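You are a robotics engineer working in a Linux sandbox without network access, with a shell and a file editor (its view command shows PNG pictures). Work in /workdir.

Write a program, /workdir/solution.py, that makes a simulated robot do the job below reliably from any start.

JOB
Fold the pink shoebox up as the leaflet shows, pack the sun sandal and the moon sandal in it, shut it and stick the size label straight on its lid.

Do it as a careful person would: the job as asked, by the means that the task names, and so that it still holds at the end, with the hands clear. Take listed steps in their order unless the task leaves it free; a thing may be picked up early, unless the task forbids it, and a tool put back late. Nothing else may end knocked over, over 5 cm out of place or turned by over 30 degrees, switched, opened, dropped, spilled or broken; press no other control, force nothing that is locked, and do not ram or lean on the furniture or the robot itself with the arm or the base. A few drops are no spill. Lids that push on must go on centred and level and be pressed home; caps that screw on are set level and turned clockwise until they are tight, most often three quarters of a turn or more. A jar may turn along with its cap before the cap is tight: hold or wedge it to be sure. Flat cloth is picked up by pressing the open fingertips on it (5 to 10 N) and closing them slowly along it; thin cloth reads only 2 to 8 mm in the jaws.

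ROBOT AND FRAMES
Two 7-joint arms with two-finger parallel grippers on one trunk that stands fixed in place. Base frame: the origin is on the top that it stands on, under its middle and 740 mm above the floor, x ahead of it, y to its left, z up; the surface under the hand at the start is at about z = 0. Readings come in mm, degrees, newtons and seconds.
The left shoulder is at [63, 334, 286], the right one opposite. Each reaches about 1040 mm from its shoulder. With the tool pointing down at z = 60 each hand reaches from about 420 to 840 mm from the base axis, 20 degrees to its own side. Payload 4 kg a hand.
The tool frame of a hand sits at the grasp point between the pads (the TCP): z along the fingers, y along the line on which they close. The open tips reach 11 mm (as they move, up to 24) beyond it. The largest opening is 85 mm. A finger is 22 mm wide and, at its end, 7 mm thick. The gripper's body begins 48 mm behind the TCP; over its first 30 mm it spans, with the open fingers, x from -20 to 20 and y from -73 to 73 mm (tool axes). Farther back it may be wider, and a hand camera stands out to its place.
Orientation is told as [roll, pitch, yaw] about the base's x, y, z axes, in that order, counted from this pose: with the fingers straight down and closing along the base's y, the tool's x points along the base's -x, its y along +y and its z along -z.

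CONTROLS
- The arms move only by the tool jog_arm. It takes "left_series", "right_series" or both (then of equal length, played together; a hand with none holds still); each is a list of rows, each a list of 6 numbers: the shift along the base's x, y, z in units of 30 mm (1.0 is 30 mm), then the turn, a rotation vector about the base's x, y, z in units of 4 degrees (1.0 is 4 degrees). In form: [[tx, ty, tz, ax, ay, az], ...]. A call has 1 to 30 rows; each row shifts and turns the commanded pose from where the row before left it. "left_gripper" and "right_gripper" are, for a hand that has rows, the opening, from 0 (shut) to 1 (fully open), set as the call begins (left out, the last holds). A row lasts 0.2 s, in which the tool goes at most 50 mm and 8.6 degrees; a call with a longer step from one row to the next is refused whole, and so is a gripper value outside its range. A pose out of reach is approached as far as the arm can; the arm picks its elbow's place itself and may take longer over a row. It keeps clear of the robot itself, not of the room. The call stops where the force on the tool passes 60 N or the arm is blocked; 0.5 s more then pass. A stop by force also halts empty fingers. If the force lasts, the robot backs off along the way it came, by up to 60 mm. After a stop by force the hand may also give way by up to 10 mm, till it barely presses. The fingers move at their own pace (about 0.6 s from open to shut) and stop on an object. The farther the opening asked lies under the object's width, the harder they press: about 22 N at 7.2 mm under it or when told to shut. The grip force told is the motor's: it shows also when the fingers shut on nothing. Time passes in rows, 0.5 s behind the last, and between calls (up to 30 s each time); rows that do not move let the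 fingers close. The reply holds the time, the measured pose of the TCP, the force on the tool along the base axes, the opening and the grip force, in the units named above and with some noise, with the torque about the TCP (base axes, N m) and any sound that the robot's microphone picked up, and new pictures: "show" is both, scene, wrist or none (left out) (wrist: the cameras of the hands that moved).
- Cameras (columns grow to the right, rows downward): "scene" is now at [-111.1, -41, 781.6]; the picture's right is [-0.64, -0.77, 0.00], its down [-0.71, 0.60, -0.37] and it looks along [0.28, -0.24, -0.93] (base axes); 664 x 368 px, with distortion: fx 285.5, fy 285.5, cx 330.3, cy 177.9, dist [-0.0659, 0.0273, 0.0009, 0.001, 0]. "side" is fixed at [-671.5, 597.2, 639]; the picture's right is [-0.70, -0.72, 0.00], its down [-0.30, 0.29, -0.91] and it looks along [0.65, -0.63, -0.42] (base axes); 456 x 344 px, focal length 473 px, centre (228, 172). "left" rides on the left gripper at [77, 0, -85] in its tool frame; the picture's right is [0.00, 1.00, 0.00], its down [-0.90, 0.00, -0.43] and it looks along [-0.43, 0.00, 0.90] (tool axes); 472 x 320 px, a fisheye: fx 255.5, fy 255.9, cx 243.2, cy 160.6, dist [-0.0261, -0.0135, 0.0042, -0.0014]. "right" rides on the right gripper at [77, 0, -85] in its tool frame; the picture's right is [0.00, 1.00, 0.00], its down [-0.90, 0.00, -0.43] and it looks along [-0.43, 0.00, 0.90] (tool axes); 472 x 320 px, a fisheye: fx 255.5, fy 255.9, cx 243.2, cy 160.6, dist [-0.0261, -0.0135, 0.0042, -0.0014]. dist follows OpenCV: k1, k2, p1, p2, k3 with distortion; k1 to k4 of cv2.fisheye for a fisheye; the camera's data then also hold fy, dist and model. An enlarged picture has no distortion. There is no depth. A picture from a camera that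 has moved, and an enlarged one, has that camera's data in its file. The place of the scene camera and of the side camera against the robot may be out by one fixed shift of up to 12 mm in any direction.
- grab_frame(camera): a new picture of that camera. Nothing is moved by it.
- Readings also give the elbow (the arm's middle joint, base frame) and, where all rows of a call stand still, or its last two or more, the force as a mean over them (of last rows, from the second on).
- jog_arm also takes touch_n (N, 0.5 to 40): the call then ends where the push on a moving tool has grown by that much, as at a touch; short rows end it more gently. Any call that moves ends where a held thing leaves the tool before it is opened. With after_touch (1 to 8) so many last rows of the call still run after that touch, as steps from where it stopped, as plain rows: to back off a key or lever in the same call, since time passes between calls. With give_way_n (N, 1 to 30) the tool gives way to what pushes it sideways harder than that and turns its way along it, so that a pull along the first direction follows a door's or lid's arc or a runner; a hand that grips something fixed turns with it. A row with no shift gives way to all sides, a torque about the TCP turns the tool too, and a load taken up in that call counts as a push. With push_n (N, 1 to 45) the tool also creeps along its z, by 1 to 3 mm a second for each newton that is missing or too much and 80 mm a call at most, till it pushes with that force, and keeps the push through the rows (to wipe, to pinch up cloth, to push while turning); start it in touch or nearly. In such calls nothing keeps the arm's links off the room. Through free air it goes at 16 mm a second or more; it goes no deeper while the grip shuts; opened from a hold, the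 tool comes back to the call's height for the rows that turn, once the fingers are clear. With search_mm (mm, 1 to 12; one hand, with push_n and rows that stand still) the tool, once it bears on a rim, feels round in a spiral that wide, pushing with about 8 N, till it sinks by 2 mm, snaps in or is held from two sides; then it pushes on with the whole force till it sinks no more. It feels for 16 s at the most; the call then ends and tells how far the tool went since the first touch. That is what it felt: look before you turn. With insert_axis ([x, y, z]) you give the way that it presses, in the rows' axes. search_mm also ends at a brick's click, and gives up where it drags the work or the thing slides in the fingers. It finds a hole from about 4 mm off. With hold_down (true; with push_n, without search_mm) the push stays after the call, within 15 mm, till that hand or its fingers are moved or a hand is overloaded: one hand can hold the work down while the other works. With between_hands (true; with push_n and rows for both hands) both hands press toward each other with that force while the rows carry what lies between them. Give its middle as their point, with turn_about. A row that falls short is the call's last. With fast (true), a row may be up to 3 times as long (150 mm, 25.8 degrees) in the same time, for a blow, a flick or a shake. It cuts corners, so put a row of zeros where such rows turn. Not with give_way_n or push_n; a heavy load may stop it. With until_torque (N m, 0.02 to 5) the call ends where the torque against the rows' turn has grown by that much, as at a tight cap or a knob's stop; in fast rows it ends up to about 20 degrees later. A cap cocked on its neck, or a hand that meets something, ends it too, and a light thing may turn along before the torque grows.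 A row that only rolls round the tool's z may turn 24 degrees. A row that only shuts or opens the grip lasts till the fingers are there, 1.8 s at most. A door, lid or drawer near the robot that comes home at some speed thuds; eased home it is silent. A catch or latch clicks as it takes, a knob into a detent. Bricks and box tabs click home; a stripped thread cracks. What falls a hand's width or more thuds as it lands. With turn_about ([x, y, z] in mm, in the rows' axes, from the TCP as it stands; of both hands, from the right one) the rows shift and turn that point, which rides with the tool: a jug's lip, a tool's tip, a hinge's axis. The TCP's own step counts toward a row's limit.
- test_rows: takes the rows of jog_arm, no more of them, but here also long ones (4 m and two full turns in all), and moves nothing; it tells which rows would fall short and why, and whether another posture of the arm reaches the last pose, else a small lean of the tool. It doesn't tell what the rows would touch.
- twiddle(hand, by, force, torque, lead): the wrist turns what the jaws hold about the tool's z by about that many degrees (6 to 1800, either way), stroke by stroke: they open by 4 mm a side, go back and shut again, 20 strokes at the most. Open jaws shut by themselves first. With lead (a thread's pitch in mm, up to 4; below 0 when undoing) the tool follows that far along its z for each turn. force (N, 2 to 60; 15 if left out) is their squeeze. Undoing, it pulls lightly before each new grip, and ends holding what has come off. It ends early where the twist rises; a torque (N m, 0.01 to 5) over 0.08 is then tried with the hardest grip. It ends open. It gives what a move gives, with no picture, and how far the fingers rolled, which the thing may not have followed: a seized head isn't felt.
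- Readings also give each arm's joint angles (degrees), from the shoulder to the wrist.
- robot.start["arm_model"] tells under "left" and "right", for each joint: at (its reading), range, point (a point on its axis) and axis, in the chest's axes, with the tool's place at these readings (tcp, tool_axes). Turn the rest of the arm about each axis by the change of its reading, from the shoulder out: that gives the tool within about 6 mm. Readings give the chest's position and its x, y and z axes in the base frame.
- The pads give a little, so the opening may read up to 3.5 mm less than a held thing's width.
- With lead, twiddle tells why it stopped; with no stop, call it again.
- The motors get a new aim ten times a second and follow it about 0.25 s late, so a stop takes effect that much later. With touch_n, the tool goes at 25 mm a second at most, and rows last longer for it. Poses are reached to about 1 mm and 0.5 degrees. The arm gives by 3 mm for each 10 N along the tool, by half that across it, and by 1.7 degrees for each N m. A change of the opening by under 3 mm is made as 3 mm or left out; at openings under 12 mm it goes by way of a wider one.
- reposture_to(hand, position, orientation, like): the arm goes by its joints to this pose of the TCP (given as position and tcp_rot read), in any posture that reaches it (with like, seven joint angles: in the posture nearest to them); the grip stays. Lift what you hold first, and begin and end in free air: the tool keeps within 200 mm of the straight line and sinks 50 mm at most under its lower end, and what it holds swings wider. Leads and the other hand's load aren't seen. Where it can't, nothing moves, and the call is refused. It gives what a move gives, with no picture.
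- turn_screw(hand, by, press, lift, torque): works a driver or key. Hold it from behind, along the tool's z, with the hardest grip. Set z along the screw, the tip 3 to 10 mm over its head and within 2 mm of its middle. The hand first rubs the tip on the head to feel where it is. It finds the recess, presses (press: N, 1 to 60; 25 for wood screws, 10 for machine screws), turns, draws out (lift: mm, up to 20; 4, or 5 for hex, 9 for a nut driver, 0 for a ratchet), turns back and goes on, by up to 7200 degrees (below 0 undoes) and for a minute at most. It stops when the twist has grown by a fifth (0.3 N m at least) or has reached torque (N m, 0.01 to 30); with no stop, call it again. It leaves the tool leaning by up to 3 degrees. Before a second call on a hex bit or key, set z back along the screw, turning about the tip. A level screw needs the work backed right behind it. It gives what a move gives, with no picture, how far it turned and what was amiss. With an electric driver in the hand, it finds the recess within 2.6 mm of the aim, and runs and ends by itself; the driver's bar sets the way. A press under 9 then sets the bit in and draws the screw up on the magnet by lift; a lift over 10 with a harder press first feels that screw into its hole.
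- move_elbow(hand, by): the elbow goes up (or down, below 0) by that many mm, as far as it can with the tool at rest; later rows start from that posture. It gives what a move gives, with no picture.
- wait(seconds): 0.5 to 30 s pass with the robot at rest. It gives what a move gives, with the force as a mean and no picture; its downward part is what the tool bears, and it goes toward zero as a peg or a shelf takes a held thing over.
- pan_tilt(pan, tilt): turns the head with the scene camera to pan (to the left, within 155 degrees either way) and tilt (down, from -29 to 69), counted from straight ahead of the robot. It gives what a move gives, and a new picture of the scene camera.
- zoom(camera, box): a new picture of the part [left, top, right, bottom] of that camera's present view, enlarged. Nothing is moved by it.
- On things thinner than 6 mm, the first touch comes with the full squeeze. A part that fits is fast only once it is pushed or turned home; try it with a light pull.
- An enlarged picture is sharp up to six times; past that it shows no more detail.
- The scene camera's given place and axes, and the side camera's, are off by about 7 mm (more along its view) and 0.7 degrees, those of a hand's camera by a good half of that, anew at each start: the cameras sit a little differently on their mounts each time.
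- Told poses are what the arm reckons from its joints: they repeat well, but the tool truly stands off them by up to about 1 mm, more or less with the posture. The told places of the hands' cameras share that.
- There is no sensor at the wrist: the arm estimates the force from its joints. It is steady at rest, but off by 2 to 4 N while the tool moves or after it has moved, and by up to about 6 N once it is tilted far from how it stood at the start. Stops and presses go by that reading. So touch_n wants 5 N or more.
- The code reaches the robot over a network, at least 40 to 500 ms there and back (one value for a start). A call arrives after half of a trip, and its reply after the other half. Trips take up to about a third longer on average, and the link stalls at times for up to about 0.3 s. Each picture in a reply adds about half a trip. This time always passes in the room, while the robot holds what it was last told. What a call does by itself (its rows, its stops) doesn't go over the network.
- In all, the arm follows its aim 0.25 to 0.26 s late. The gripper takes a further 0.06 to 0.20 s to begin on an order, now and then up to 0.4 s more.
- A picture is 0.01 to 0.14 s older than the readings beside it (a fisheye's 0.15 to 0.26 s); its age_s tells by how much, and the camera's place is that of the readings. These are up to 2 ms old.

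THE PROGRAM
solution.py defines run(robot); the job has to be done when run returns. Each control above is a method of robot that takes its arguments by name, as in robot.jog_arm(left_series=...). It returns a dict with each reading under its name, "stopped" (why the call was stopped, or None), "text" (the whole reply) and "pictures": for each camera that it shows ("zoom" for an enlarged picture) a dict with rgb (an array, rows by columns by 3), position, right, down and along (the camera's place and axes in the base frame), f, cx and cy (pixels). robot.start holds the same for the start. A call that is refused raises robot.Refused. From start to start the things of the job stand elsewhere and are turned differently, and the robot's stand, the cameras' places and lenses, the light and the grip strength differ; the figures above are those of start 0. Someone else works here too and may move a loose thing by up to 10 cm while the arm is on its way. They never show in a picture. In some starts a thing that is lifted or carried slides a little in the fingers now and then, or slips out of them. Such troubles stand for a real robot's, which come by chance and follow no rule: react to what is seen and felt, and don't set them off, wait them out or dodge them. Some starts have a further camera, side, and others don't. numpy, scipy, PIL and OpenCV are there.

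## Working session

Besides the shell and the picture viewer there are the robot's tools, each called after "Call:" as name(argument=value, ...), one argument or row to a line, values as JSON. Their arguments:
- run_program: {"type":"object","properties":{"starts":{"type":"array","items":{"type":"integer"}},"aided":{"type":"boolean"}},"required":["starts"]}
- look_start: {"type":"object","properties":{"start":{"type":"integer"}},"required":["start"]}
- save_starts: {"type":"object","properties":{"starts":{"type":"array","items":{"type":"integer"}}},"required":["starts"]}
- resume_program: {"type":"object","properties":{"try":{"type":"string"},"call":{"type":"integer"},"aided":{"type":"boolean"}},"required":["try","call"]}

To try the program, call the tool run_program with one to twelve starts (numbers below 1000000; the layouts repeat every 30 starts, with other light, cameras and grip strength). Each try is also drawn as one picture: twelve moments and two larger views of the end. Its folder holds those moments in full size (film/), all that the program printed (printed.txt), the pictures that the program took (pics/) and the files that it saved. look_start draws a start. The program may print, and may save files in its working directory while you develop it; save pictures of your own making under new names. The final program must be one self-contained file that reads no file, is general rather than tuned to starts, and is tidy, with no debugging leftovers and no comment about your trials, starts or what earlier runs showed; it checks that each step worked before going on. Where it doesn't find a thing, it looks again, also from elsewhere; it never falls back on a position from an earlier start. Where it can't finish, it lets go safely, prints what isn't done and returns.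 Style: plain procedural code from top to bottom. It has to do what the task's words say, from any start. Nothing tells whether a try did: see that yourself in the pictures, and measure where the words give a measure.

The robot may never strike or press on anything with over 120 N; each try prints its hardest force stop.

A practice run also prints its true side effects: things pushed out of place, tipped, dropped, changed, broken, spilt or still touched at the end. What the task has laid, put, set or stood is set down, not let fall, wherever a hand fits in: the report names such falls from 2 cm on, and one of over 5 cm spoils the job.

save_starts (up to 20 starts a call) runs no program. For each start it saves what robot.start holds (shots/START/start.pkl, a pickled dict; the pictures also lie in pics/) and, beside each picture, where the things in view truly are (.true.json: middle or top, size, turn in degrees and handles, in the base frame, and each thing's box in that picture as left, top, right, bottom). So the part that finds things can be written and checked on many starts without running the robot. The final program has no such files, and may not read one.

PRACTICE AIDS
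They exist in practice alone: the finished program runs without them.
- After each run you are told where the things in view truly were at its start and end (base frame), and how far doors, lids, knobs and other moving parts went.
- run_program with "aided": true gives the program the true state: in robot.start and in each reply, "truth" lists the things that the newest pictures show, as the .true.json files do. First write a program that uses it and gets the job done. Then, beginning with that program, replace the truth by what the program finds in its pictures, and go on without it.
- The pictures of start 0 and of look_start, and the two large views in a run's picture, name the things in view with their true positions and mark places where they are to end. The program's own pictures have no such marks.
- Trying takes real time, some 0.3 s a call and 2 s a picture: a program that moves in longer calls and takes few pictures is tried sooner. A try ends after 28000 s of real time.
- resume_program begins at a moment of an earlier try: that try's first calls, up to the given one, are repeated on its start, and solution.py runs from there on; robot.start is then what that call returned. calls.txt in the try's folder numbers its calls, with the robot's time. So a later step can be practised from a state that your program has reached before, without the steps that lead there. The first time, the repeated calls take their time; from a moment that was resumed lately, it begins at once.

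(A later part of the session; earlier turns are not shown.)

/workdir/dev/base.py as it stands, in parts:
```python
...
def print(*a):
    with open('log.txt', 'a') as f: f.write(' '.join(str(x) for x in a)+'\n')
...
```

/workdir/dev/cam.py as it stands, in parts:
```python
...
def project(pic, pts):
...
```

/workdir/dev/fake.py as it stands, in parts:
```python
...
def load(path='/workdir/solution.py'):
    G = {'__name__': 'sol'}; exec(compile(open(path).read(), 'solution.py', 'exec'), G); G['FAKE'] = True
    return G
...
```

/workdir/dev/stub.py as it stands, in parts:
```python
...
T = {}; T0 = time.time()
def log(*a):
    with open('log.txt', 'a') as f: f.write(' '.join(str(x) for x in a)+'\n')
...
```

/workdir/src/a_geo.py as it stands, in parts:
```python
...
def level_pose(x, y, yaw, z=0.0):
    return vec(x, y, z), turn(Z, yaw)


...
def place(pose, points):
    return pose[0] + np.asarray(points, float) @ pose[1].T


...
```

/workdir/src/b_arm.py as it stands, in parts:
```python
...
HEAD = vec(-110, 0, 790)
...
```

```bash
cd /workdir && cat dev/cam.py dev/stub.py dev/truth.py dev/collect.py dev/fake.py mk.sh last.sh mont.py
```

```text
import numpy as np, cv2
def project(pic, pts):
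    d = np.asarray(pts, float) - np.asarray(pic['position'])
    x, y, z = d @ np.asarray(pic['right']), d @ np.asarray(pic['down']), d @ np.asarray(pic['along'])
    ok = z > 1
    z = np.where(ok, z, 1.)
    x, y = x/z, y/z
    r2 = x*x+y*y
    k = pic.get('dist')
    if pic.get('model') == 'fisheye':
        r = np.sqrt(r2)+1e-9; t = np.arctan(r)
        s = t*(1+k[0]*t**2+k[1]*t**4+k[2]*t**6+k[3]*t**8)/r
        x, y = x*s, y*s
    elif k is not None:
        ok &= r2 < 3
        s = 1+k[0]*r2+k[1]*r2**2+k[4]*r2**3
        x, y = x*s+2*k[2]*x*y+k[3]*(r2+2*x*x), y*s+k[2]*(r2+2*y*y)+2*k[3]*x*y
    u = np.where(ok, pic['f']*x+pic['cx'], -1e4); v = np.where(ok, pic.get('fy', pic['f'])*y+pic['cy'], -1e4)
    return np.stack([u, v], -1)
# ---- dev helpers
import time, pickle, traceback
from PIL import Image
np.set_printoptions(precision=1, suppress=True, linewidth=200)
WORLD['clicks'] = 0
T = {}; T0 = time.time()
def log(*a):
    with open('log.txt', 'a') as f: f.write(' '.join(str(x) for x in a)+'\n')
_note = note
def note(reply):
    if reply.get('truth'):
        WORLD['seen'] = [t['name'].replace('pink shoebox ', '') for t in reply['truth']]
        for t in reply['truth']: T[t['name'].replace('pink shoebox ', '')] = t
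    if reply.get('stopped'): log('   STOP', reply['stopped'][:250])
    WORLD['calls'] = WORLD.get('calls', -1)+1
    return _note(reply)
TN = {'front': 'front wall', 'back': 'back wall', 'lid': 'lid', 'tuck': 'tuck flap'}
for s_, n_ in ((1, 'right'), (-1, 'left')):
    TN.update({('front ear', s_): n_+' front ear', ('back ear', s_): n_+' back ear', ('outer', s_): n_+' outer wall', ('rim', s_): n_+' wall top', ('inner', s_): n_+' inner wall', ('wing', s_): n_+' lid wing'})
def short(n): return n if isinstance(n, str) else ''.join(w[0] for w in n[0].split())+'+-'[n[1] < 0]
def true_box():
    b = T['pink shoebox']; yaw = b['yaw']
    ys = [yaw+wrap(heading(np.array(T[TN[n]]['axis'])*PANELS[n][2][0])-yaw) for n in ('front', 'back', 'lid', 'tuck') if TN[n] in WORLD['seen']]
    return level_pose(b['centre'][0], b['centre'][1], np.clip(np.mean(ys), yaw-0.5, yaw+0.5) if ys else yaw)
LAST = {}
def angles():
    b = T.get('pink shoebox', {})
    now = {'box': f"{[round(x) for x in b.get('centre', [])]}y{b.get('yaw', 0):.0f}t{b.get('tilt')}".replace(' ', '')}
    now.update({short(k): f"{'=' if n in WORLD['seen'] else '?'}{round(T[n]['now']) if abs(T[n]['now']) > 1.5 else 0}" for k, n in TN.items() if n in T})
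    out = ' '.join(k+v for k, v in now.items() if LAST.get(k, '=0')[1:] != v[1:]); LAST.update(now)
    return f"#{WORLD['calls']} t{WORLD['reading']['t']:.0f} "+out
def peek(label='', cams=('scene',)):
    seen = []
    for c in cams: note(WORLD['robot'].grab_frame(camera=c)); seen += WORLD['seen']
    WORLD['seen'] = seen
    log(label, angles())
def st(h):
    return f"{h[0]} e{((tool_pose(h)[0]-WORLD['aim'][h][0])@WORLD['box'][1]).round().astype(int).tolist()} F{(reading(h, 'contact_force')@WORLD['box'][1]).round().astype(int).tolist()} o{reading(h, 'opening')}".replace(', ', ',')
def snap(name, cam='scene', rad=220, at=None):
    pic = note(WORLD['robot'].grab_frame(camera=cam))['pictures'][cam] if cam != 'scene' or 'scene_pic' not in WORLD else WORLD['scene_pic']
    if cam in ('scene', 'side'):
        p = WORLD['box'][0]+50*Z if at is None else at
        uv = project(pic, p); k = rad*pic['f']/np.linalg.norm(p-pic['position']); H, W = pic['rgb'].shape[:2]
        pic = note(WORLD['robot'].zoom(camera=cam, box=[int(max(0, uv[0]-k)), int(max(0, uv[1]-k*.7)), int(min(W, uv[0]+k)), int(min(H, uv[1]+k*.7))]))['pictures']['zoom']
    Image.fromarray(pic['rgb']).save(name+'.png'); log(name, angles())
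_get_ready = get_ready
def get_ready(found):
    t = time.time()
    w, h = _get_ready(found)
    log('  ready', len(found), [(x['hand'], round(x['cost']), round(x.get('room', 0)), x.get('tag')) for x in (w, h)], 'dq', max(np.abs(reading(x['hand'], 'joint angles')-x['joints']).max().round() for x in (w, h)), f'real {time.time()-T0:.0f}')
    return w, h
def begin(robot):
    WORLD.update(robot=robot, load={h: np.zeros((0, 4)) for h in HANDS}, solids={}, random=np.random.default_rng(0), folds={n: 0. for n in PANELS})
    note(robot.start)
    if 'reading' not in WORLD: pause(0.5)
    WORLD['aim'] = {h: tool_pose(h) for h in HANDS}
def mark(name):
    pickle.dump({'W': {k: v for k, v in WORLD.items() if k != 'robot'}, 'T': T}, open(name+'.pkl', 'wb'))
    log('=== MARK', name, 'call', WORLD['calls'], 't', WORLD['reading']['t'])
def restore(robot, run, name):
    import glob
    c = pickle.load(open(glob.glob(f'/workdir/runs/{run}*/{name}.pkl')[0], 'rb')); WORLD.update(c['W']); T.update(c['T']); WORLD['robot'] = robot
_pairings = pairings
def pairings(ways, helps=None, frame=ORIGIN, card=None, help_card=None):
    f = _pairings(ways, helps, frame, card, help_card)
    if not f and not WORLD.get('quiet'):
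        card = box_solids() if card is None else card
        for h in HANDS:
            for nm, ws, cd in (('work', ways, card), ('help', helps, card if help_card is None else help_card)):
                if ws:
                    a, b = len(options(h, ws, frame, cd)), len(options(h, ws, frame, []))
                    keep, WORLD['solids'] = WORLD['solids'], {}
                    log('   NONE', h, nm, 'all', a, 'nocard', b, 'nothing', len(options(h, ws, frame, []))); WORLD['solids'] = keep
    elif not WORLD.get('quiet'): WORLD['nfound'] = len(f)
    return f
_reposture = reposture
def reposture(hand, a, b):
    try: _reposture(hand, a, b)
    except WORLD['robot'].Refused as e:
        log('   REFUSED', hand, a.round(), b.round(), str(e)[:300]); raise
def aim_head(p):
    d = p-vec(-155, 0, 830)
    WORLD['scene_pic'] = note(WORLD['robot'].pan_tilt(pan=heading(d), tilt=float(min(69, np.degrees(np.arctan2(-d[2], np.hypot(d[0], d[1])))))))['pictures']['scene']
def see_box(label='see', cams=('scene',)):
    peek(label, cams)
    WORLD['box'] = true_box()
    WORLD['folds'].update({k: T[n]['now'] for k, n in TN.items() if n in T})
def true_room():
    t = T.get('label feeder')
    if t: WORLD['solids']['feeder'] = prism(level_pose(t['centre'][0], t['centre'][1], t['yaw']), rectangle(-60, 60, -85, 60), 0, 75)
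    WORLD['solids']['leaflet'] = prism(ORIGIN, rectangle(-260, -60, 230, 660), 0, 265)
    WORLD['solids']['wall'] = prism(ORIGIN, rectangle(-2000, -280, -2000, 2000), -700, 2000)
    WORLD['solids']['shirt'] = prism(level_pose(195, -254, 0), rectangle(-110, 110, -120, 120), 0, 50)
def true_sandal(n):
    t = T[n+' sandal']
    return level_pose(t['centre'][0], t['centre'][1], t['yaw'])
def carry(a, spots):
    ways = []
    for spin, tilt in itertools.product((0, 180), (0, 15, -15, 30, -30)):
        g = (vec(0, 0, 27), turn(X, tilt) @ turn(Z, 90+spin) @ DOWN)
        ways.append(way([backed(g, 90), g, shifted(g, 90*Z)], 70, abs(tilt)/2))
    w, _ = get_ready(pairings(ways, frame=a)); h, ps = w['hand'], [compose(a, p) for p in w['poses']]; g = w['poses'][1]
    move(h, ps[:2], opening=70); set_opening(h, 40); move(h, ps[2:], 40)
    ways = []
    for b in spots:
        q = compose(b, g); ways.append(way([shifted(q, 90*Z), q, backed(q, 90)], 70, hands=(h,)))
    w, _ = get_ready(pairings(ways)); ps = w['poses']
    move(h, ps[:2]); set_opening(h, 70); move(h, ps[2:])
def drag(goal, g, depth):
    ways = []
    for spin in range(0, 360, 30):
        for v, lean in itertools.product((55,), (0, 15, -15)):
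            p = standing_on(vec(0, v, CARD), turn(Z, spin) @ turn(Y, lean) @ DOWN)
            a, b = compose(WORLD['box'], p), compose(goal, p)
            ways.append(way([shifted(a, 50*Z), a, b, shifted(b, 50*Z)], g, abs(lean)/2))
    w, _ = get_ready(pairings(ways)); h, ps = w['hand'], w['poses']
    move(h, [shifted(ps[1], 10*Z)], opening=g); move(h, [shifted(ps[1], -depth*Z)], 5); log(st(h))
    move(h, [shifted(ps[2], -depth*Z)], 12); log(st(h)); move(h, ps[3:])
    WORLD['box'] = goal; see_box(f'drag {goal[0]} {heading(goal[1][:, 0]):.0f}')
CENTROID = vec(0, 56, 0)
def dragged(pose, spot, shift, c=150, n=6):
    poses = [pose]
    for _ in range(n):
        arm = pose[1] @ (spot-CENTROID); d = shift/n
        pose = shifted(compose(swung(place(pose, spot), Z, np.degrees(np.cross(arm, d)[2]/(c*c+arm@arm))), pose), d)
        poses.append(pose)
    return poses
def drag1(spot, shift, depth=6):
    spot = vec(*spot, 0); shift = vec(*shift, 0); ways = []
    track = dragged(WORLD['box'], spot, shift)
    for spin, lean in itertools.product(range(0, 360, 30), (0, 15, -15, 30, -30)):
        p = standing_on(spot+CARD*Z, turn(Z, spin) @ turn(Y, lean) @ DOWN)
        ps = [compose(b, p) for b in track]
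        ways.append(way([shifted(ps[0], 50*Z)]+ps+[shifted(ps[-1], 50*Z)], 0, abs(lean)/2+15*abs(ps[3][1][:, 1]@unit(shift)), tag=(spin, lean)))
    w, _ = get_ready(pairings(ways)); h, ps = w['hand'], w['poses']
    move(h, [shifted(ps[1], 10*Z)], opening=0); move(h, [shifted(ps[1], -depth*Z)], 5)
    move(h, [shifted(p, -depth*Z) for p in ps[2:-1]], 12); log(st(h)); move(h, ps[-1:])
    b0 = WORLD['box']; WORLD['box'] = track[-1]; see_box(f'drag {track[-1][0]} {heading(track[-1][1][:, 0]):.0f}')
    log('  follow', place(WORLD['box'], spot)-place(b0, spot), shift, 'turn', wrap(heading(WORLD['box'][1][:, 0])-heading(b0[1][:, 0])), wrap(heading(track[-1][1][:, 0])-heading(b0[1][:, 0])))
EYE = vec(77, 0, -85)
SHOTS = []
def keep(kind, pic):
    pic = dict(pic); pic['kind'] = kind; pic['reading'] = {k: v for k, v in WORLD['reading'].items() if k not in ('pictures', 'text', 'truth', 'arm_model')}
    pic['truth'] = {k: dict(v) for k, v in T.items()}
    SHOTS.append(pic); return pic
def head(pan, tilt, kind):
    return keep(kind, note(WORLD['robot'].pan_tilt(pan=float(np.clip(pan, -155, 155)), tilt=tilt))['pictures']['scene'])
def zoom_on(pic, p, rad, kind):
    uv = project(pic, p); k = rad*pic['f']/np.linalg.norm(p-pic['position']); H, W = pic['rgb'].shape[:2]
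    try: keep(kind, note(WORLD['robot'].zoom(camera='scene', box=[int(max(0, uv[0]-k)), int(max(0, uv[1]-k)), int(min(W, uv[0]+k)), int(min(H, uv[1]+k))]))['pictures']['zoom'])
    except WORLD['robot'].Refused as e: log('zoom refused', kind, e)
def look_ways(target, distance, hands=HANDS, used=()):
    ways = []
    for spin, tilt, lean in itertools.product(range(0, 360, 30), (0, 20, -20), (0, 25, -25)):
        axes = turn(Z, spin) @ turn(Y, tilt) @ turn(X, lean) @ DOWN
        pose = (target - axes @ (EYE + distance * vec(-0.2, 0, 0.98)), axes)
        ways.append(way([pose], 85, (abs(tilt) + abs(lean)) / 4 + sum(max(0, 120 - abs(wrap(spin - s))) for s in used), hands, False, tag=spin))
    return ways
def hand_look(kind, *a, **k):
    try: w, _ = get_ready(pairings(look_ways(*a, **k)))
    except RuntimeError: log('no look', kind); return None
    keep(kind + ' ' + w['hand'], note(WORLD['robot'].grab_frame(camera=w['hand']))['pictures'][w['hand']])
    return w['tag']
def main(robot):
    begin(robot); WORLD['quiet'] = True
    try:
        for pan in (-140, -70, 0, 70, 140): head(pan, 62, 'survey0')
        for hand in HANDS:
            now = reading(hand, 'joint angles')
            reposture(hand, now, vec(-SIDE[hand] * heading(tool_pose(hand)[0] - SHOULDER[hand]), 0, 0, 35, 0, 70, now[6]))
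        for pan in (155, 78, 0, -78, -155): head(pan, 69, 'survey1')
        P = lambda n: level_pose(*T[n]['centre'][:2], T[n]['yaw'])
        WORLD['box'] = P('pink shoebox'); mid = place(WORLD['box'], (0, 90, 0))
        d = mid - vec(-155, 0, 830)
        pic = head(heading(d), float(min(69, np.degrees(np.arctan2(-d[2], np.hypot(d[0], d[1]))))), 'aimed')
        zoom_on(pic, mid, 300, 'zoom blank')
        for n in ('sun sandal', 'moon sandal', 'size label'): zoom_on(pic, vec(*T[n]['centre']), 140, 'zoom ' + n)
        if 'leaflet' not in T: T['leaflet'] = {'centre': [-170, 420, 133], 'yaw': 90, 'guess': True}
        WORLD['solids']['feeder'] = prism(P('label feeder'), rectangle(-60, 60, -85, 60), 0, 75)
        WORLD['solids']['leaflet'] = prism(P('leaflet'), rectangle(-210, 210, -97, 97), 0, 265)
        WORLD['solids']['wall'] = prism(P('leaflet'), rectangle(-2000, 2000, 130, 900), -700, 2000)
        for hand in HANDS:
            used = []
            for _ in range(3):
                s = hand_look('blank', mid, 340, (hand,), used)
                if s is None: break
                used.append(s)
        for n in ('sun sandal', 'moon sandal', 'size label'): hand_look(n, vec(*T[n]['centre']), 230)
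        for hand in HANDS:
            now = reading(hand, 'joint angles')
            reposture(hand, now, vec(-SIDE[hand] * heading(tool_pose(hand)[0] - SHOULDER[hand]), 0, 0, 35, 0, 20, now[6]))
        robot.pan_tilt(pan=0, tilt=-29)
    finally:
        pickle.dump(SHOTS, open('shots.pkl', 'wb')); log('done', WORLD['reading']['t'], f'real {time.time()-T0:.0f}')
def run(robot):
    try: main(robot)
    except Exception: log(traceback.format_exc()[-600:])
# kinematic stand-in for the robot: python3 dev/fake.py START | checkpoint.pkl
import sys, pickle, json, glob, os, time
import numpy as np
from scipy.spatial.transform import Rotation
def load(path='/workdir/solution.py'):
    G = {'__name__': 'sol'}; exec(compile(open(path).read(), 'solution.py', 'exec'), G); G['FAKE'] = True
    return G
class Fake:
    class Refused(Exception): pass
    def __init__(s, G, src):
        s.G = G; s.t = 0; s.n = 0
        if str(src).isdigit():
            d = pickle.load(open(f'/workdir/shots/{src}/start.pkl', 'rb')); th = {}
            for f in glob.glob(f'/workdir/shots/{src}/pics/*.true.json'):
                for t in json.load(open(f))['things']: th[t['name']] = t
            s.truth = list(th.values())
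        else:
            c = pickle.load(open(src, 'rb')); d = c['W']['reading']; s.truth = list(c['T'].values())
        s.q = {h: np.array(d[h+'_joint angles'], float) for h in ('left', 'right')}
        s.g = {h: d[h+'_opening'] for h in s.q}
        s.start = s.reply()
    def reply(s):
        r = {'t': s.t, 'stopped': None, 'truth': s.truth, 'pictures': {'scene': None}, 'text': ''}; s.n += 1
        for h, q in s.q.items():
            p, R = s.G['forward'](h, q)[2:4]
            r.update({h+'_position': p, h+'_tcp_rot': Rotation.from_matrix(R @ s.G['DOWN']).as_euler('xyz', degrees=True), h+'_joint angles': q.copy(), h+'_opening': s.g[h], h+'_contact_force': [0, 0, 15]})
        return r
    def jog_arm(s, **kw):
        for h in s.q:
            p, R = s.G['forward'](h, s.q[h])[2:4]
            if h+'_gripper' in kw: s.g[h] = kw[h+'_gripper']*85
            for row in kw.get(h+'_series', []):
                p = p+np.array(row[:3])*30; R = Rotation.from_rotvec(np.radians(row[3:])*4).as_matrix() @ R
                q, e = s.G['follow'](h, s.q[h][None], p[None], R[None]); s.q[h] = q[0]; s.t += 0.2
                if e[0] > 8 or (q[0] > s.G['JOINT_HIGH']).any() or (q[0] < s.G['JOINT_LOW']).any(): s.G['log']('!!! jog beyond limits', h, q[0].round(), e)
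        s.t += 0.8
        return s.reply()
    def reposture_to(s, hand, position, orientation, like):
        s.t += 1.5+np.abs(s.q[hand]-like).max()/40; s.q[hand] = np.array(like); return s.reply()
    def wait(s, seconds): s.t += seconds; return s.reply()
    def pan_tilt(s, **k): return s.reply()
    def grab_frame(s, **k): return s.reply()
if __name__ == '__main__':
    G = load(); G['log'] = print
    G['snap'] = G['peek'] = G['mark'] = lambda *a, **k: None
    sb = G['see_box']
    G['see_box'] = lambda *a, **k: print('see', *a) if 'box' in G['WORLD'] else sb()
    r = Fake(G, sys.argv[1]); G['run'](r); print('sim time', r.t, 'calls', r.n)
#!/bin/bash
cd /workdir; cat src/a_geo.py src/b_arm.py dev/cam.py dev/stub.py "$@" > solution.py
#!/bin/bash
d=$(ls -d /workdir/runs/* | sort -V | tail -${1:-1}); for x in $d; do echo $x; cut -c1-${2:-210} $x/log.txt; tail -4 $x/printed.txt 2>/dev/null; done; date
#!/usr/bin/env python3
import sys,glob,os
from PIL import Image, ImageDraw
# mont.py cols scale files...  (names relative to the latest run unless they exist)
cols=int(sys.argv[1]); sc=float(sys.argv[2])
last=sorted(glob.glob('/workdir/runs/*'),key=lambda s:int(os.path.basename(s).split('_')[0]))[-1]
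fs=[]
for a in sys.argv[3:]:
    fs+= [a] if os.path.isfile(a) else sorted(glob.glob(f'{last}/{a}.png'))
ims=[Image.open(f).convert('RGB') for f in fs]
ims=[i.resize((int(i.width*sc),int(i.height*sc)),Image.LANCZOS) for i in ims]
w=max(i.width for i in ims);h=max(i.height for i in ims)
M=Image.new('RGB',(w*cols,h*((len(ims)+cols-1)//cols)))
for k,i in enumerate(ims):
    ImageDraw.Draw(i).text((3,3),fs[k].replace('/workdir/','').replace('runs/','')[:-4],fill=(255,255,0)); M.paste(i,(w*(k%cols),h*(k//cols)))
M.save('/workdir/pics/a.png'); print(M.size)
```

```bash
cd /workdir && for d in runs/057_start* runs/058_start*; do n=${d##*start}; ls $d/shots.pkl >/dev/null 2>&1 && cp $d/shots.pkl data/$n.pkl; done; ls -la data; for n in 19 20; do echo == $n; cat runs/057_start$n/log.txt | cut -c1-250; done; for n in 33 39; do echo == $n; cat runs/058_start$n/log.txt | cut -c1-250; done; grep -n -B1 -A1 STOP runs/05[678]_*/log.txt | cut -c1-250
```

```text
total 443368
drwxr-xr-x 2 agent agent     4096 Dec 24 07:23 .
drwxr-xr-x 9 agent agent     4096 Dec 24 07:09 ..
-rw-r--r-- 1 agent agent 15185518 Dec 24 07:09 0.pkl
-rw-r--r-- 1 agent agent 15190876 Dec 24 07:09 1.pkl
-rw-r--r-- 1 agent agent 15193233 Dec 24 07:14 10.pkl
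-rw-r--r-- 1 agent agent 15191204 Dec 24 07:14 11.pkl
-rw-r--r-- 1 agent agent 15190108 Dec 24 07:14 12.pkl
-rw-r--r-- 1 agent agent 15189294 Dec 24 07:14 13.pkl
-rw-r--r-- 1 agent agent 15187284 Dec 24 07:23 14.pkl
-rw-r--r-- 1 agent agent 15192042 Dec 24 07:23 15.pkl
-rw-r--r-- 1 agent agent 15186736 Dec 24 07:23 16.pkl
-rw-r--r-- 1 agent agent 15189339 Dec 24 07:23 17.pkl
-rw-r--r-- 1 agent agent 15193134 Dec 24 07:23 18.pkl
-rw-r--r-- 1 agent agent 11066911 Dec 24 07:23 19.pkl
-rw-r--r-- 1 agent agent 15183929 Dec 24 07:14 2.pkl
-rw-r--r-- 1 agent agent 11069083 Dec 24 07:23 20.pkl
-rw-r--r-- 1 agent agent 15192184 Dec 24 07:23 21.pkl
-rw-r--r-- 1 agent agent 15186861 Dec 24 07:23 22.pkl
-rw-r--r-- 1 agent agent 15191846 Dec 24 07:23 23.pkl
-rw-r--r-- 1 agent agent 15190676 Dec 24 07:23 24.pkl
-rw-r--r-- 1 agent agent 15190469 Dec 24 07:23 25.pkl
-rw-r--r-- 1 agent agent 15190352 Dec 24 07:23 26.pkl
-rw-r--r-- 1 agent agent 15191429 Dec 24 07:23 27.pkl
-rw-r--r-- 1 agent agent 15192425 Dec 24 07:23 28.pkl
-rw-r--r-- 1 agent agent 15190778 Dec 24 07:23 29.pkl
-rw-r--r-- 1 agent agent 11066355 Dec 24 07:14 3.pkl
-rw-r--r-- 1 agent agent 11065234 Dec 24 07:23 33.pkl
-rw-r--r-- 1 agent agent  3689052 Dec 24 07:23 39.pkl
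-rw-r--r-- 1 agent agent 15183576 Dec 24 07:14 4.pkl
-rw-r--r-- 1 agent agent 15190114 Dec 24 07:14 5.pkl
-rw-r--r-- 1 agent agent 15190825 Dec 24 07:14 6.pkl
-rw-r--r-- 1 agent agent 15178072 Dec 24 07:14 7.pkl
-rw-r--r-- 1 agent agent 15190485 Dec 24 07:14 8.pkl
-rw-r--r-- 1 agent agent 11065631 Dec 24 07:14 9.pkl
== 19
   STOP the robot was blocked; the commanded pose is now the measured one
   STOP the robot was blocked; the commanded pose is now the measured one
done 30.2 real 44
Traceback (most recent call last):
  File "solution.py", line 715, in run
    try: main(robot)
         ~~~~^^^^^^^
  File "solution.py", line 698, in main
    WORLD['solids']['feeder'] = prism(P('label feeder'), rectangle(-60, 60, -85, 60), 0, 75)
                                      ~^^^^^^^^^^^^^^^^
  File "solution.py", line 691, in <lambda>
    P = lambda n: level_pose(*T[n]['centre'][:2], T[n]['yaw'])
                              ~^^^
KeyError: 'label feeder'

== 20
   STOP the robot was blocked; the commanded pose is now the measured one
   STOP the robot was blocked; the commanded pose is now the measured one
done 31.9 real 50
Traceback (most recent call last):
  File "solution.py", line 715, in run
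    try: main(robot)
         ~~~~^^^^^^^
  File "solution.py", line 698, in main
    WORLD['solids']['feeder'] = prism(P('label feeder'), rectangle(-60, 60, -85, 60), 0, 75)
                                      ~^^^^^^^^^^^^^^^^
  File "solution.py", line 691, in <lambda>
    P = lambda n: level_pose(*T[n]['centre'][:2], T[n]['yaw'])
                              ~^^^
KeyError: 'label feeder'

== 33
   STOP the robot was blocked; the commanded pose is now the measured one
   STOP the robot was blocked; the commanded pose is now the measured one
done 31.3 real 39
Traceback (most recent call last):
  File "solution.py", line 715, in run
    try: main(robot)
         ~~~~^^^^^^^
  File "solution.py", line 698, in main
    WORLD['solids']['feeder'] = prism(P('label feeder'), rectangle(-60, 60, -85, 60), 0, 75)
                                      ~^^^^^^^^^^^^^^^^
  File "solution.py", line 691, in <lambda>
    P = lambda n: level_pose(*T[n]['centre'][:2], T[n]['yaw'])
                              ~^^^
KeyError: 'label feeder'

== 39
   STOP the robot was blocked; the commanded pose is now the measured one
   STOP the robot was blocked; the commanded pose is now the measured one
   REFUSED right [ 49.  21.   3.  77.  -1.  82. 134.] [ 47.   0.   0.  35.   0.  70. 134.] it found no way there; nothing moved
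done 14.5 real 17
", line 428, in reposture
    note(WORLD['robot'].reposture_to(hand=hand, position=position.tolist(),
         ~~~~~~~~~~~~~~~~~~~~~~~~~~~^^^^^^^^^^^^^^^^^^^^^^^^^^^^^^^^^^^^^^^
                                     orientation=orientation.tolist(), like=goal.tolist()))
                                     ^^^^^^^^^^^^^^^^^^^^^^^^^^^^^^^^^^^^^^^^^^^^^^^^^^^^^
           ~~~~~~~~~~~~^^
Refused: it found no way there; nothing moved

runs/056_start3/log.txt:1:   STOP the robot was blocked; the commanded pose is now the measured one
runs/056_start3/log.txt:2:   STOP the robot was blocked; the commanded pose is now the measured one
runs/056_start3/log.txt:3:   STOP the robot was blocked; the commanded pose is now the measured one
runs/056_start3/log.txt-4-done 30.1 real 48
--
runs/056_start9/log.txt:1:   STOP the robot was blocked; the commanded pose is now the measured one
runs/056_start9/log.txt:2:   STOP the robot was blocked; the commanded pose is now the measured one
runs/056_start9/log.txt:3:   STOP the robot was blocked; the commanded pose is now the measured one
runs/056_start9/log.txt:4:   STOP the robot was blocked; the commanded pose is now the measured one
runs/056_start9/log.txt-5-done 30.0 real 50
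--
runs/057_start19/log.txt:1:   STOP the robot was blocked; the commanded pose is now the measured one
runs/057_start19/log.txt:2:   STOP the robot was blocked; the commanded pose is now the measured one
runs/057_start19/log.txt-3-done 30.2 real 44
--
runs/057_start20/log.txt:1:   STOP the robot was blocked; the commanded pose is now the measured one
runs/057_start20/log.txt:2:   STOP the robot was blocked; the commanded pose is now the measured one
runs/057_start20/log.txt-3-done 31.9 real 50
--
runs/058_start33/log.txt:1:   STOP the robot was blocked; the commanded pose is now the measured one
runs/058_start33/log.txt:2:   STOP the robot was blocked; the commanded pose is now the measured one
runs/058_start33/log.txt-3-done 31.3 real 39
--
runs/058_start39/log.txt:1:   STOP the robot was blocked; the commanded pose is now the measured one
runs/058_start39/log.txt:2:   STOP the robot was blocked; the commanded pose is now the measured one
runs/058_start39/log.txt-3-   REFUSED right [ 49.  21.   3.  77.  -1.  82. 134.] [ 47.   0.   0.  35.   0.  70. 134.] it found no way there; nothing moved
```

```bash
cd /workdir && ls runs/057_start19 runs/057_start19/film; cat runs/057_start19/calls.txt | cut -c1-220; python3 - <<'E'
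import pickle,numpy as np
np.set_printoptions(precision=1,suppress=True,linewidth=200)
for n in (19,20,33):
    S=pickle.load(open(f'data/{n}.pkl','rb'))
    for i in (0,5):
        r=S[i]['reading']
        print(n,S[i]['kind'],[ (k,np.array(v)) for k,v in r.items() if 'joint' in k or 'position' in k or 'elbow' in k or 'contact' in k])
E
```

```text
runs/057_start19:
calls.txt
film
film.png
log.txt
pics
printed.txt
shots.pkl
solution.py

runs/057_start19/film:
00_0s.png
01_3s.png
02_5s.png
03_9s.png
04_11s.png
05_17s.png
06_18s.png
07_20s.png
08_23s.png
09_27s.png
10_30s.png
11_31s.png
1 3.1 s pan_tilt
2 5.0 s pan_tilt
3 7.0 s pan_tilt
4 9.0 s pan_tilt
5 11.1 s pan_tilt
6 14.5 s reposture_to
7 17.0 s reposture_to
8 18.4 s pan_tilt
9 20.5 s pan_tilt
10 22.6 s pan_tilt
11 24.7 s pan_tilt
12 26.8 s pan_tilt
13 30.2 s pan_tilt
14 30.4 s zoom
15 30.6 s zoom
16 30.8 s zoom
17 31.0 s zoom
19 survey0 [('left_position', array([389.2, 491.4, 336.4])), ('left_contact_force', array([-0.7, -0.2,  0.3])), ('left_joint angles', array([  -4.4,    7.8,   25.6,   93.2,   -3.5,   79.8, -149.5])), ('left_elbow', array([119. , 341. , 701.9])), ('right_position', array([452.6,  85.9, 260.8])), ('right_contact_force', array([-0.5, -0.5,  0.5])), ('right_joint angles', array([ 46.3,  38.3,  -0.5,  60. ,   0.4,  81.6, 133.1])), ('right_elbow', array([ 244.1, -145. ,  616. ])), ('chest position', array([ -0. ,  -0. , 285.7]))]
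19 survey1 [('left_position', array([490.6, 541. , 883.9])), ('left_contact_force', array([-0.3, -3.8,  0.8])), ('left_joint angles', array([  -8.1,   -0.3,   17.7,   35.1,    0.6,   70.3, -149.6])), ('left_elbow', array([ 59.1, 336. , 707. ])), ('right_position', array([388.8,  18.8, 883.9])), ('right_contact_force', array([ 0.7, -1.2,  1.7])), ('right_joint angles', array([ 43.3,  -0.1,  -3.1,  35.4,  -0.3,  69.6, 133.4])), ('right_elbow', array([  63.1, -334.9,  707.1])), ('chest position', array([ -0. ,  -0. , 285.7]))]
20 survey0 [('left_position', array([469.2, 587.1, 268.5])), ('left_contact_force', array([-0.4, -0.6,  0.4])), ('left_joint angles', array([ -17.2,   26.3,   23.9,   81.3,  -10.9,   74.8, -138.2])), ('left_elbow', array([238., 391., 662.])), ('right_position', array([370.1,  66.9, 240.1])), ('right_contact_force', array([ 0.6, -0.1,  0.1])), ('right_joint angles', array([ 52.2,  29.4,   0.6,  79.7,  -0.3,  70.9, 128.4])), ('right_elbow', array([ 190.9, -170. ,  652. ])), ('chest position', array([ -0.1,  -0.1, 285.9]))]
20 survey1 [('left_position', array([466. , 584.7, 884. ])), ('left_contact_force', array([ 1.2, -0.8,  0. ])), ('left_joint angles', array([ -26.4,   -0.3,    5.6,   35.5,    0.4,   69.7, -138.3])), ('left_elbow', array([ 56. , 334.1, 707.2])), ('right_position', array([355.4,  47.6, 883.8])), ('right_contact_force', array([-1. ,  2.8, -3.3])), ('right_joint angles', array([ 49.2,   0. ,  -2.1,  35. ,  -0.8,  69.9, 128.8])), ('right_elbow', array([  64. , -333. ,  706.9])), ('chest position', array([ -0.1,  -0.1, 285.9]))]
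33 survey0 [('left_position', array([396. , 486.2, 298.8])), ('left_contact_force', array([-0.5,  0.1,  0. ])), ('left_joint angles', array([  17.8,   12.1,   52.8,   98.9,  -10. ,   73.9, -142.9])), ('left_elbow', array([151. , 309.1, 696.1])), ('right_position', array([375.7,  22.9, 289.4])), ('right_contact_force', array([-0.3,  0.9, -0.7])), ('right_joint angles', array([ 49.4,  23.4,   2.2,  80. ,  -0.9,  76.6, 132.7])), ('right_elbow', array([ 172.9, -206.1,  672.1])), ('chest position', array([ -0.1,  -0. , 285.8]))]
33 survey1 [('left_position', array([495. , 532.1, 883.9])), ('left_contact_force', array([-1.4, -2.8, -0.7])), ('left_joint angles', array([  -0.9,   -0.7,   23.4,   35.6,    1. ,   70. , -143.2])), ('left_elbow', array([ 57.9, 336. , 707. ])), ('right_position', array([380. ,  27.2, 884.4])), ('right_contact_force', array([-1.5,  0.3,  0.1])), ('right_joint angles', array([ 44.2,   0. ,  -3.6,  35.1,  -0.3,  69.7, 132.9])), ('right_elbow', array([  64. , -333.9,  707.1])), ('chest position', array([ -0.1,  -0. , 285.8]))]
```

View /workdir/runs/057_start19/film.png

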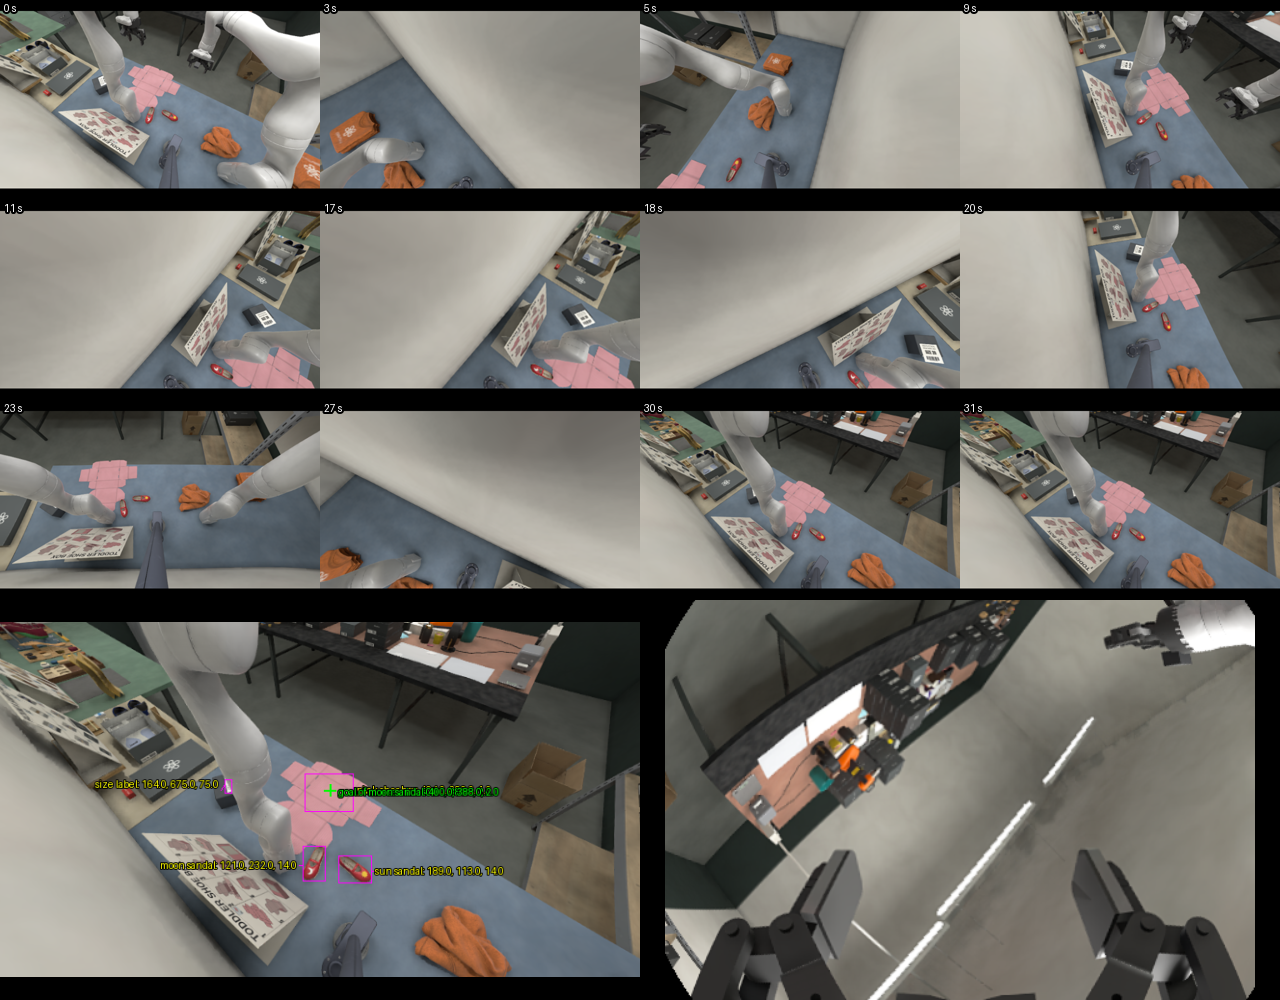

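```bash
cd /workdir && python3 - <<'E'
import pickle,numpy as np
np.set_printoptions(precision=1,suppress=True,linewidth=200)
for n in (3,9,19,20,33,39):
    S=pickle.load(open(f'data/{n}.pkl','rb'))
    print(n,[(np.round(s['reading'].get('head pan, tilt')).tolist(),'B' if s['reading'].get('stopped') else '', np.round(s['position']).astype(int).tolist()) for s in S[:11]])
E
cat runs/057_start19/printed.txt; grep -c . runs/057_start19/printed.txt
```

```text
3 [([-133.0, 63.0], 'B', [-209, -53, 788]), ([-70.0, 62.0], '', [-135, -69, 789]), ([-0.0, 62.0], '', [-86, 0, 789]), ([70.0, 62.0], '', [-135, 69, 789]), ([133.0, 63.0], 'B', [-209, 53, 788]), ([136.0, 63.0], '', [-211, 51, 788]), ([70.0, 62.0], '', [-135, 70, 789]), ([0.0, 62.0], '', [-86, 0, 789]), ([-70.0, 62.0], '', [-135, -69, 789]), ([-133.0, 63.0], 'B', [-209, -53, 788]), ([42.0, 54.0], '', [-96, 57, 800])]
9 [([-133.0, 63.0], 'B', [-209, -53, 788]), ([-70.0, 62.0], '', [-135, -70, 789]), ([0.0, 62.0], '', [-86, 0, 789]), ([70.0, 62.0], '', [-135, 69, 789]), ([133.0, 63.0], 'B', [-209, 53, 788]), ([133.0, 64.0], 'B', [-209, 52, 787]), ([70.0, 62.0], '', [-135, 69, 789]), ([0.0, 62.0], '', [-86, 0, 789]), ([-70.0, 62.0], '', [-135, -69, 789]), ([-133.0, 63.0], 'B', [-209, -53, 788]), ([51.0, 54.0], '', [-106, 66, 801])]
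19 [([-133.0, 63.0], 'B', [-209, -53, 788]), ([-70.0, 62.0], '', [-135, -69, 789]), ([-0.0, 62.0], '', [-86, 0, 789]), ([70.0, 62.0], '', [-135, 69, 789]), ([133.0, 63.0], 'B', [-209, 53, 788]), ([155.0, 69.0], '', [-217, 27, 781]), ([78.0, 69.0], '', [-147, 62, 781]), ([0.0, 69.0], '', [-97, 0, 781]), ([-78.0, 69.0], '', [-147, -62, 781]), ([-155.0, 69.0], '', [-217, -27, 781]), ([39.0, 54.0], '', [-94, 54, 801])]
20 [([-133.0, 63.0], 'B', [-209, -53, 788]), ([-70.0, 62.0], '', [-135, -70, 789]), ([-0.0, 62.0], '', [-86, 0, 789]), ([70.0, 62.0], '', [-135, 70, 789]), ([133.0, 63.0], 'B', [-209, 53, 788]), ([155.0, 69.0], '', [-217, 27, 781]), ([78.0, 69.0], '', [-147, 62, 781]), ([-0.0, 69.0], '', [-97, 0, 781]), ([-78.0, 69.0], '', [-147, -62, 781]), ([-155.0, 69.0], '', [-217, -27, 781]), ([41.0, 56.0], '', [-98, 54, 797])]
33 [([-133.0, 63.0], 'B', [-209, -53, 788]), ([-70.0, 62.0], '', [-135, -69, 789]), ([0.0, 62.0], '', [-86, 0, 789]), ([70.0, 62.0], '', [-135, 69, 789]), ([133.0, 63.0], 'B', [-209, 53, 788]), ([155.0, 69.0], '', [-217, 27, 781]), ([78.0, 69.0], '', [-147, 62, 781]), ([0.0, 69.0], '', [-97, 0, 781]), ([-78.0, 69.0], '', [-147, -62, 781]), ([-155.0, 69.0], '', [-217, -27, 781]), ([42.0, 54.0], '', [-96, 56, 800])]
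39 [([-133.0, 63.0], 'B', [-209, -52, 788]), ([-70.0, 62.0], '', [-135, -69, 789]), ([-0.0, 62.0], '', [-86, 0, 789]), ([70.0, 62.0], '', [-135, 69, 789]), ([133.0, 63.0], 'B', [-209, 52, 788])]
0
```

```bash
cd /workdir
cat > dev/col.py <<'E'
import pickle,numpy as np,sys
exec(open('src/a_geo.py').read()); exec(open('src/b_arm.py').read()); exec(open('dev/cam.py').read())
np.set_printoptions(precision=2,suppress=True,linewidth=200)
def ab(c): c=c.astype(float)+4; return np.stack([np.log(c[...,0]/c[...,1]),np.log(c[...,2]/c[...,1]),c.mean(-1)],-1)
rows={}
for n in range(30):
    S=pickle.load(open(f'data/{n}.pkl','rb')); T=S[-1]['truth']
    b=T['pink shoebox']; B=level_pose(*b['centre'][:2],b['yaw'])
    for s in S:
        if s['kind'] in('zoom blank','blank left','blank right'):
            cam=s['kind'].split()[1]
            g=np.array([(u,v,1) for u in range(-120,121,10) for v in range(-110,230,10)],float)
            uv=project(s,place(B,g)).round().astype(int); H,W=s['rgb'].shape[:2]
            ok=(uv[:,0]>=0)&(uv[:,0]<W)&(uv[:,1]>=0)&(uv[:,1]<H); c=ab(s['rgb'][uv[ok,1],uv[ok,0]]); c=c[c[:,0]>0.2]
            A=ab(cv2.blur(s['rgb'],(3,3))).reshape(-1,3); bl=A[(A[:,1]-A[:,0]>0.25)&(A[:,2]>40)]
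            if len(c)>20: rows.setdefault(cam,[]).append(np.r_[np.median(c,0),np.median(bl,0),c[:,0].std()])
for k,v in rows.items(): print(k,len(v)); print(np.percentile(v,[0,10,50,90,100],axis=0))
print(T['leaflet'],T['label feeder'],list(T))
E
python3 dev/col.py; ls runs/044_start3/pics | head; ls runs/0{34,35,40,41,44,45}_start3/*.png
```

```text
blank 30
[[  0.27  -0.02 154.      nan    nan    nan   0.01]
 [  0.29  -0.   156.53    nan    nan    nan   0.01]
 [  0.31   0.03 167.5     nan    nan    nan   0.02]
 [  0.34   0.07 188.43    nan    nan    nan   0.03]
 [  0.37   0.07 206.83    nan    nan    nan   0.1 ]]
left 78
[[  0.25  -0.04 162.67    nan    nan    nan   0.01]
 [  0.26   0.01 171.6     nan    nan    nan   0.01]
 [  0.29   0.04 187.67    nan    nan    nan   0.02]
 [  0.32   0.07 210.2     nan    nan    nan   0.04]
 [  0.34   0.1  217.67    nan    nan    nan   0.09]]
right 78
[[  0.22   0.01 143.      nan    nan    nan   0.01]
 [  0.26   0.01 163.43    nan    nan    nan   0.01]
 [  0.3    0.03 188.      nan    nan    nan   0.01]
 [  0.33   0.05 211.88    nan    nan    nan   0.03]
 [  0.35   0.08 224.67    nan    nan    nan   0.09]]
{'name': 'leaflet', 'centre': [594.0, -73.0, 133.0], 'size': [420.0, 193.0, 265.0], 'yaw': -50.0, 'tilt': 0, 'foot_top_z': [0.0, 265.0]} {'name': 'label feeder', 'centre': [622.0, -472.0, 38.0], 'size': [120.0, 118.0, 75.0], 'yaw': -37.0, 'tilt': 0, 'foot_top_z': [0.0, 75.0]} ['pink shoebox', 'sun sandal', 'inside', 'moon sandal', 'size label', 'leaflet', 'right inner wall', 'right wall top', 'right outer wall', 'right front ear', 'label feeder', 'tuck flap', 'right back ear', 'left lid wing', 'lid', 'front wall', 'right lid wing', 'back wall', 'left back ear', 'left outer wall', 'left wall top', 'left inner wall', 'left front ear',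 'orange t-shirt', 'sample box lid']
317_zoom.json
317_zoom.png
329_right.json
329_right.png
332_scene.json
332_scene.png
333_left.json
333_left.png
334_right.json
334_right.png
runs/034_start3/film.png
runs/035_start3/film.png
runs/035_start3/r1.png
runs/040_start3/film.png
runs/040_start3/r-1.png
runs/040_start3/r1.png
runs/041_start3/film.png
runs/041_start3/r-1.png
runs/044_start3/film.png
runs/044_start3/p.png
runs/044_start3/r.png
runs/044_start3/s.png
runs/045_start3/film.png
runs/045_start3/r.png
runs/045_start3/s.png
numpy/_core/fromnumeric.py:3860: RuntimeWarning: Mean of empty slice.
  return _methods._mean(a, axis=axis, dtype=dtype,
numpy/_core/_methods.py:136: RuntimeWarning: invalid value encountered in divide
  ret = um.true_divide(
```

```bash
cd /workdir && cat > dev/col2.py <<'E'
import pickle,numpy as np,cv2
from PIL import Image
def ab(c): c=c.astype(float)+4; return np.stack([np.log(c[...,0]/c[...,1]),np.log(c[...,2]/c[...,1]),c.mean(-1)],-1)
tiles=[]
for n in (0,1,5,8,12,19):
    S=pickle.load(open(f'data/{n}.pkl','rb'))
    s=[s for s in S if s['kind']==('aimed' if n in(0,1,19) else 'blank right')][0]
    A=ab(cv2.blur(s['rgb'],(3,3))).reshape(-1,3); im=np.zeros((320,400,3),np.uint8)+30
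    x=((A[:,0]+0.6)*200).astype(int).clip(0,399); y=((0.5-A[:,1])*200).astype(int).clip(0,319)
    for g in np.arange(-0.6,1.4,0.2): cv2.line(im,(int((g+.6)*200),0),(int((g+.6)*200),319),(70,70,70) if abs(g)>.01 else (0,160,0))
    for g in np.arange(-1,0.5,0.2): cv2.line(im,(0,int((.5-g)*200)),(399,int((.5-g)*200)),(70,70,70) if abs(g)>.01 else (0,160,0))
    im[y,x]=s['rgb'].reshape(-1,3)
    p=cv2.resize(s['rgb'],(400,270)); tiles.append(np.vstack([p,im]))
Image.fromarray(np.vstack([np.hstack(tiles[:3]),np.hstack(tiles[3:])])).save('pics/a.png')
E
python3 dev/col2.py
```

```text
(no output)
```

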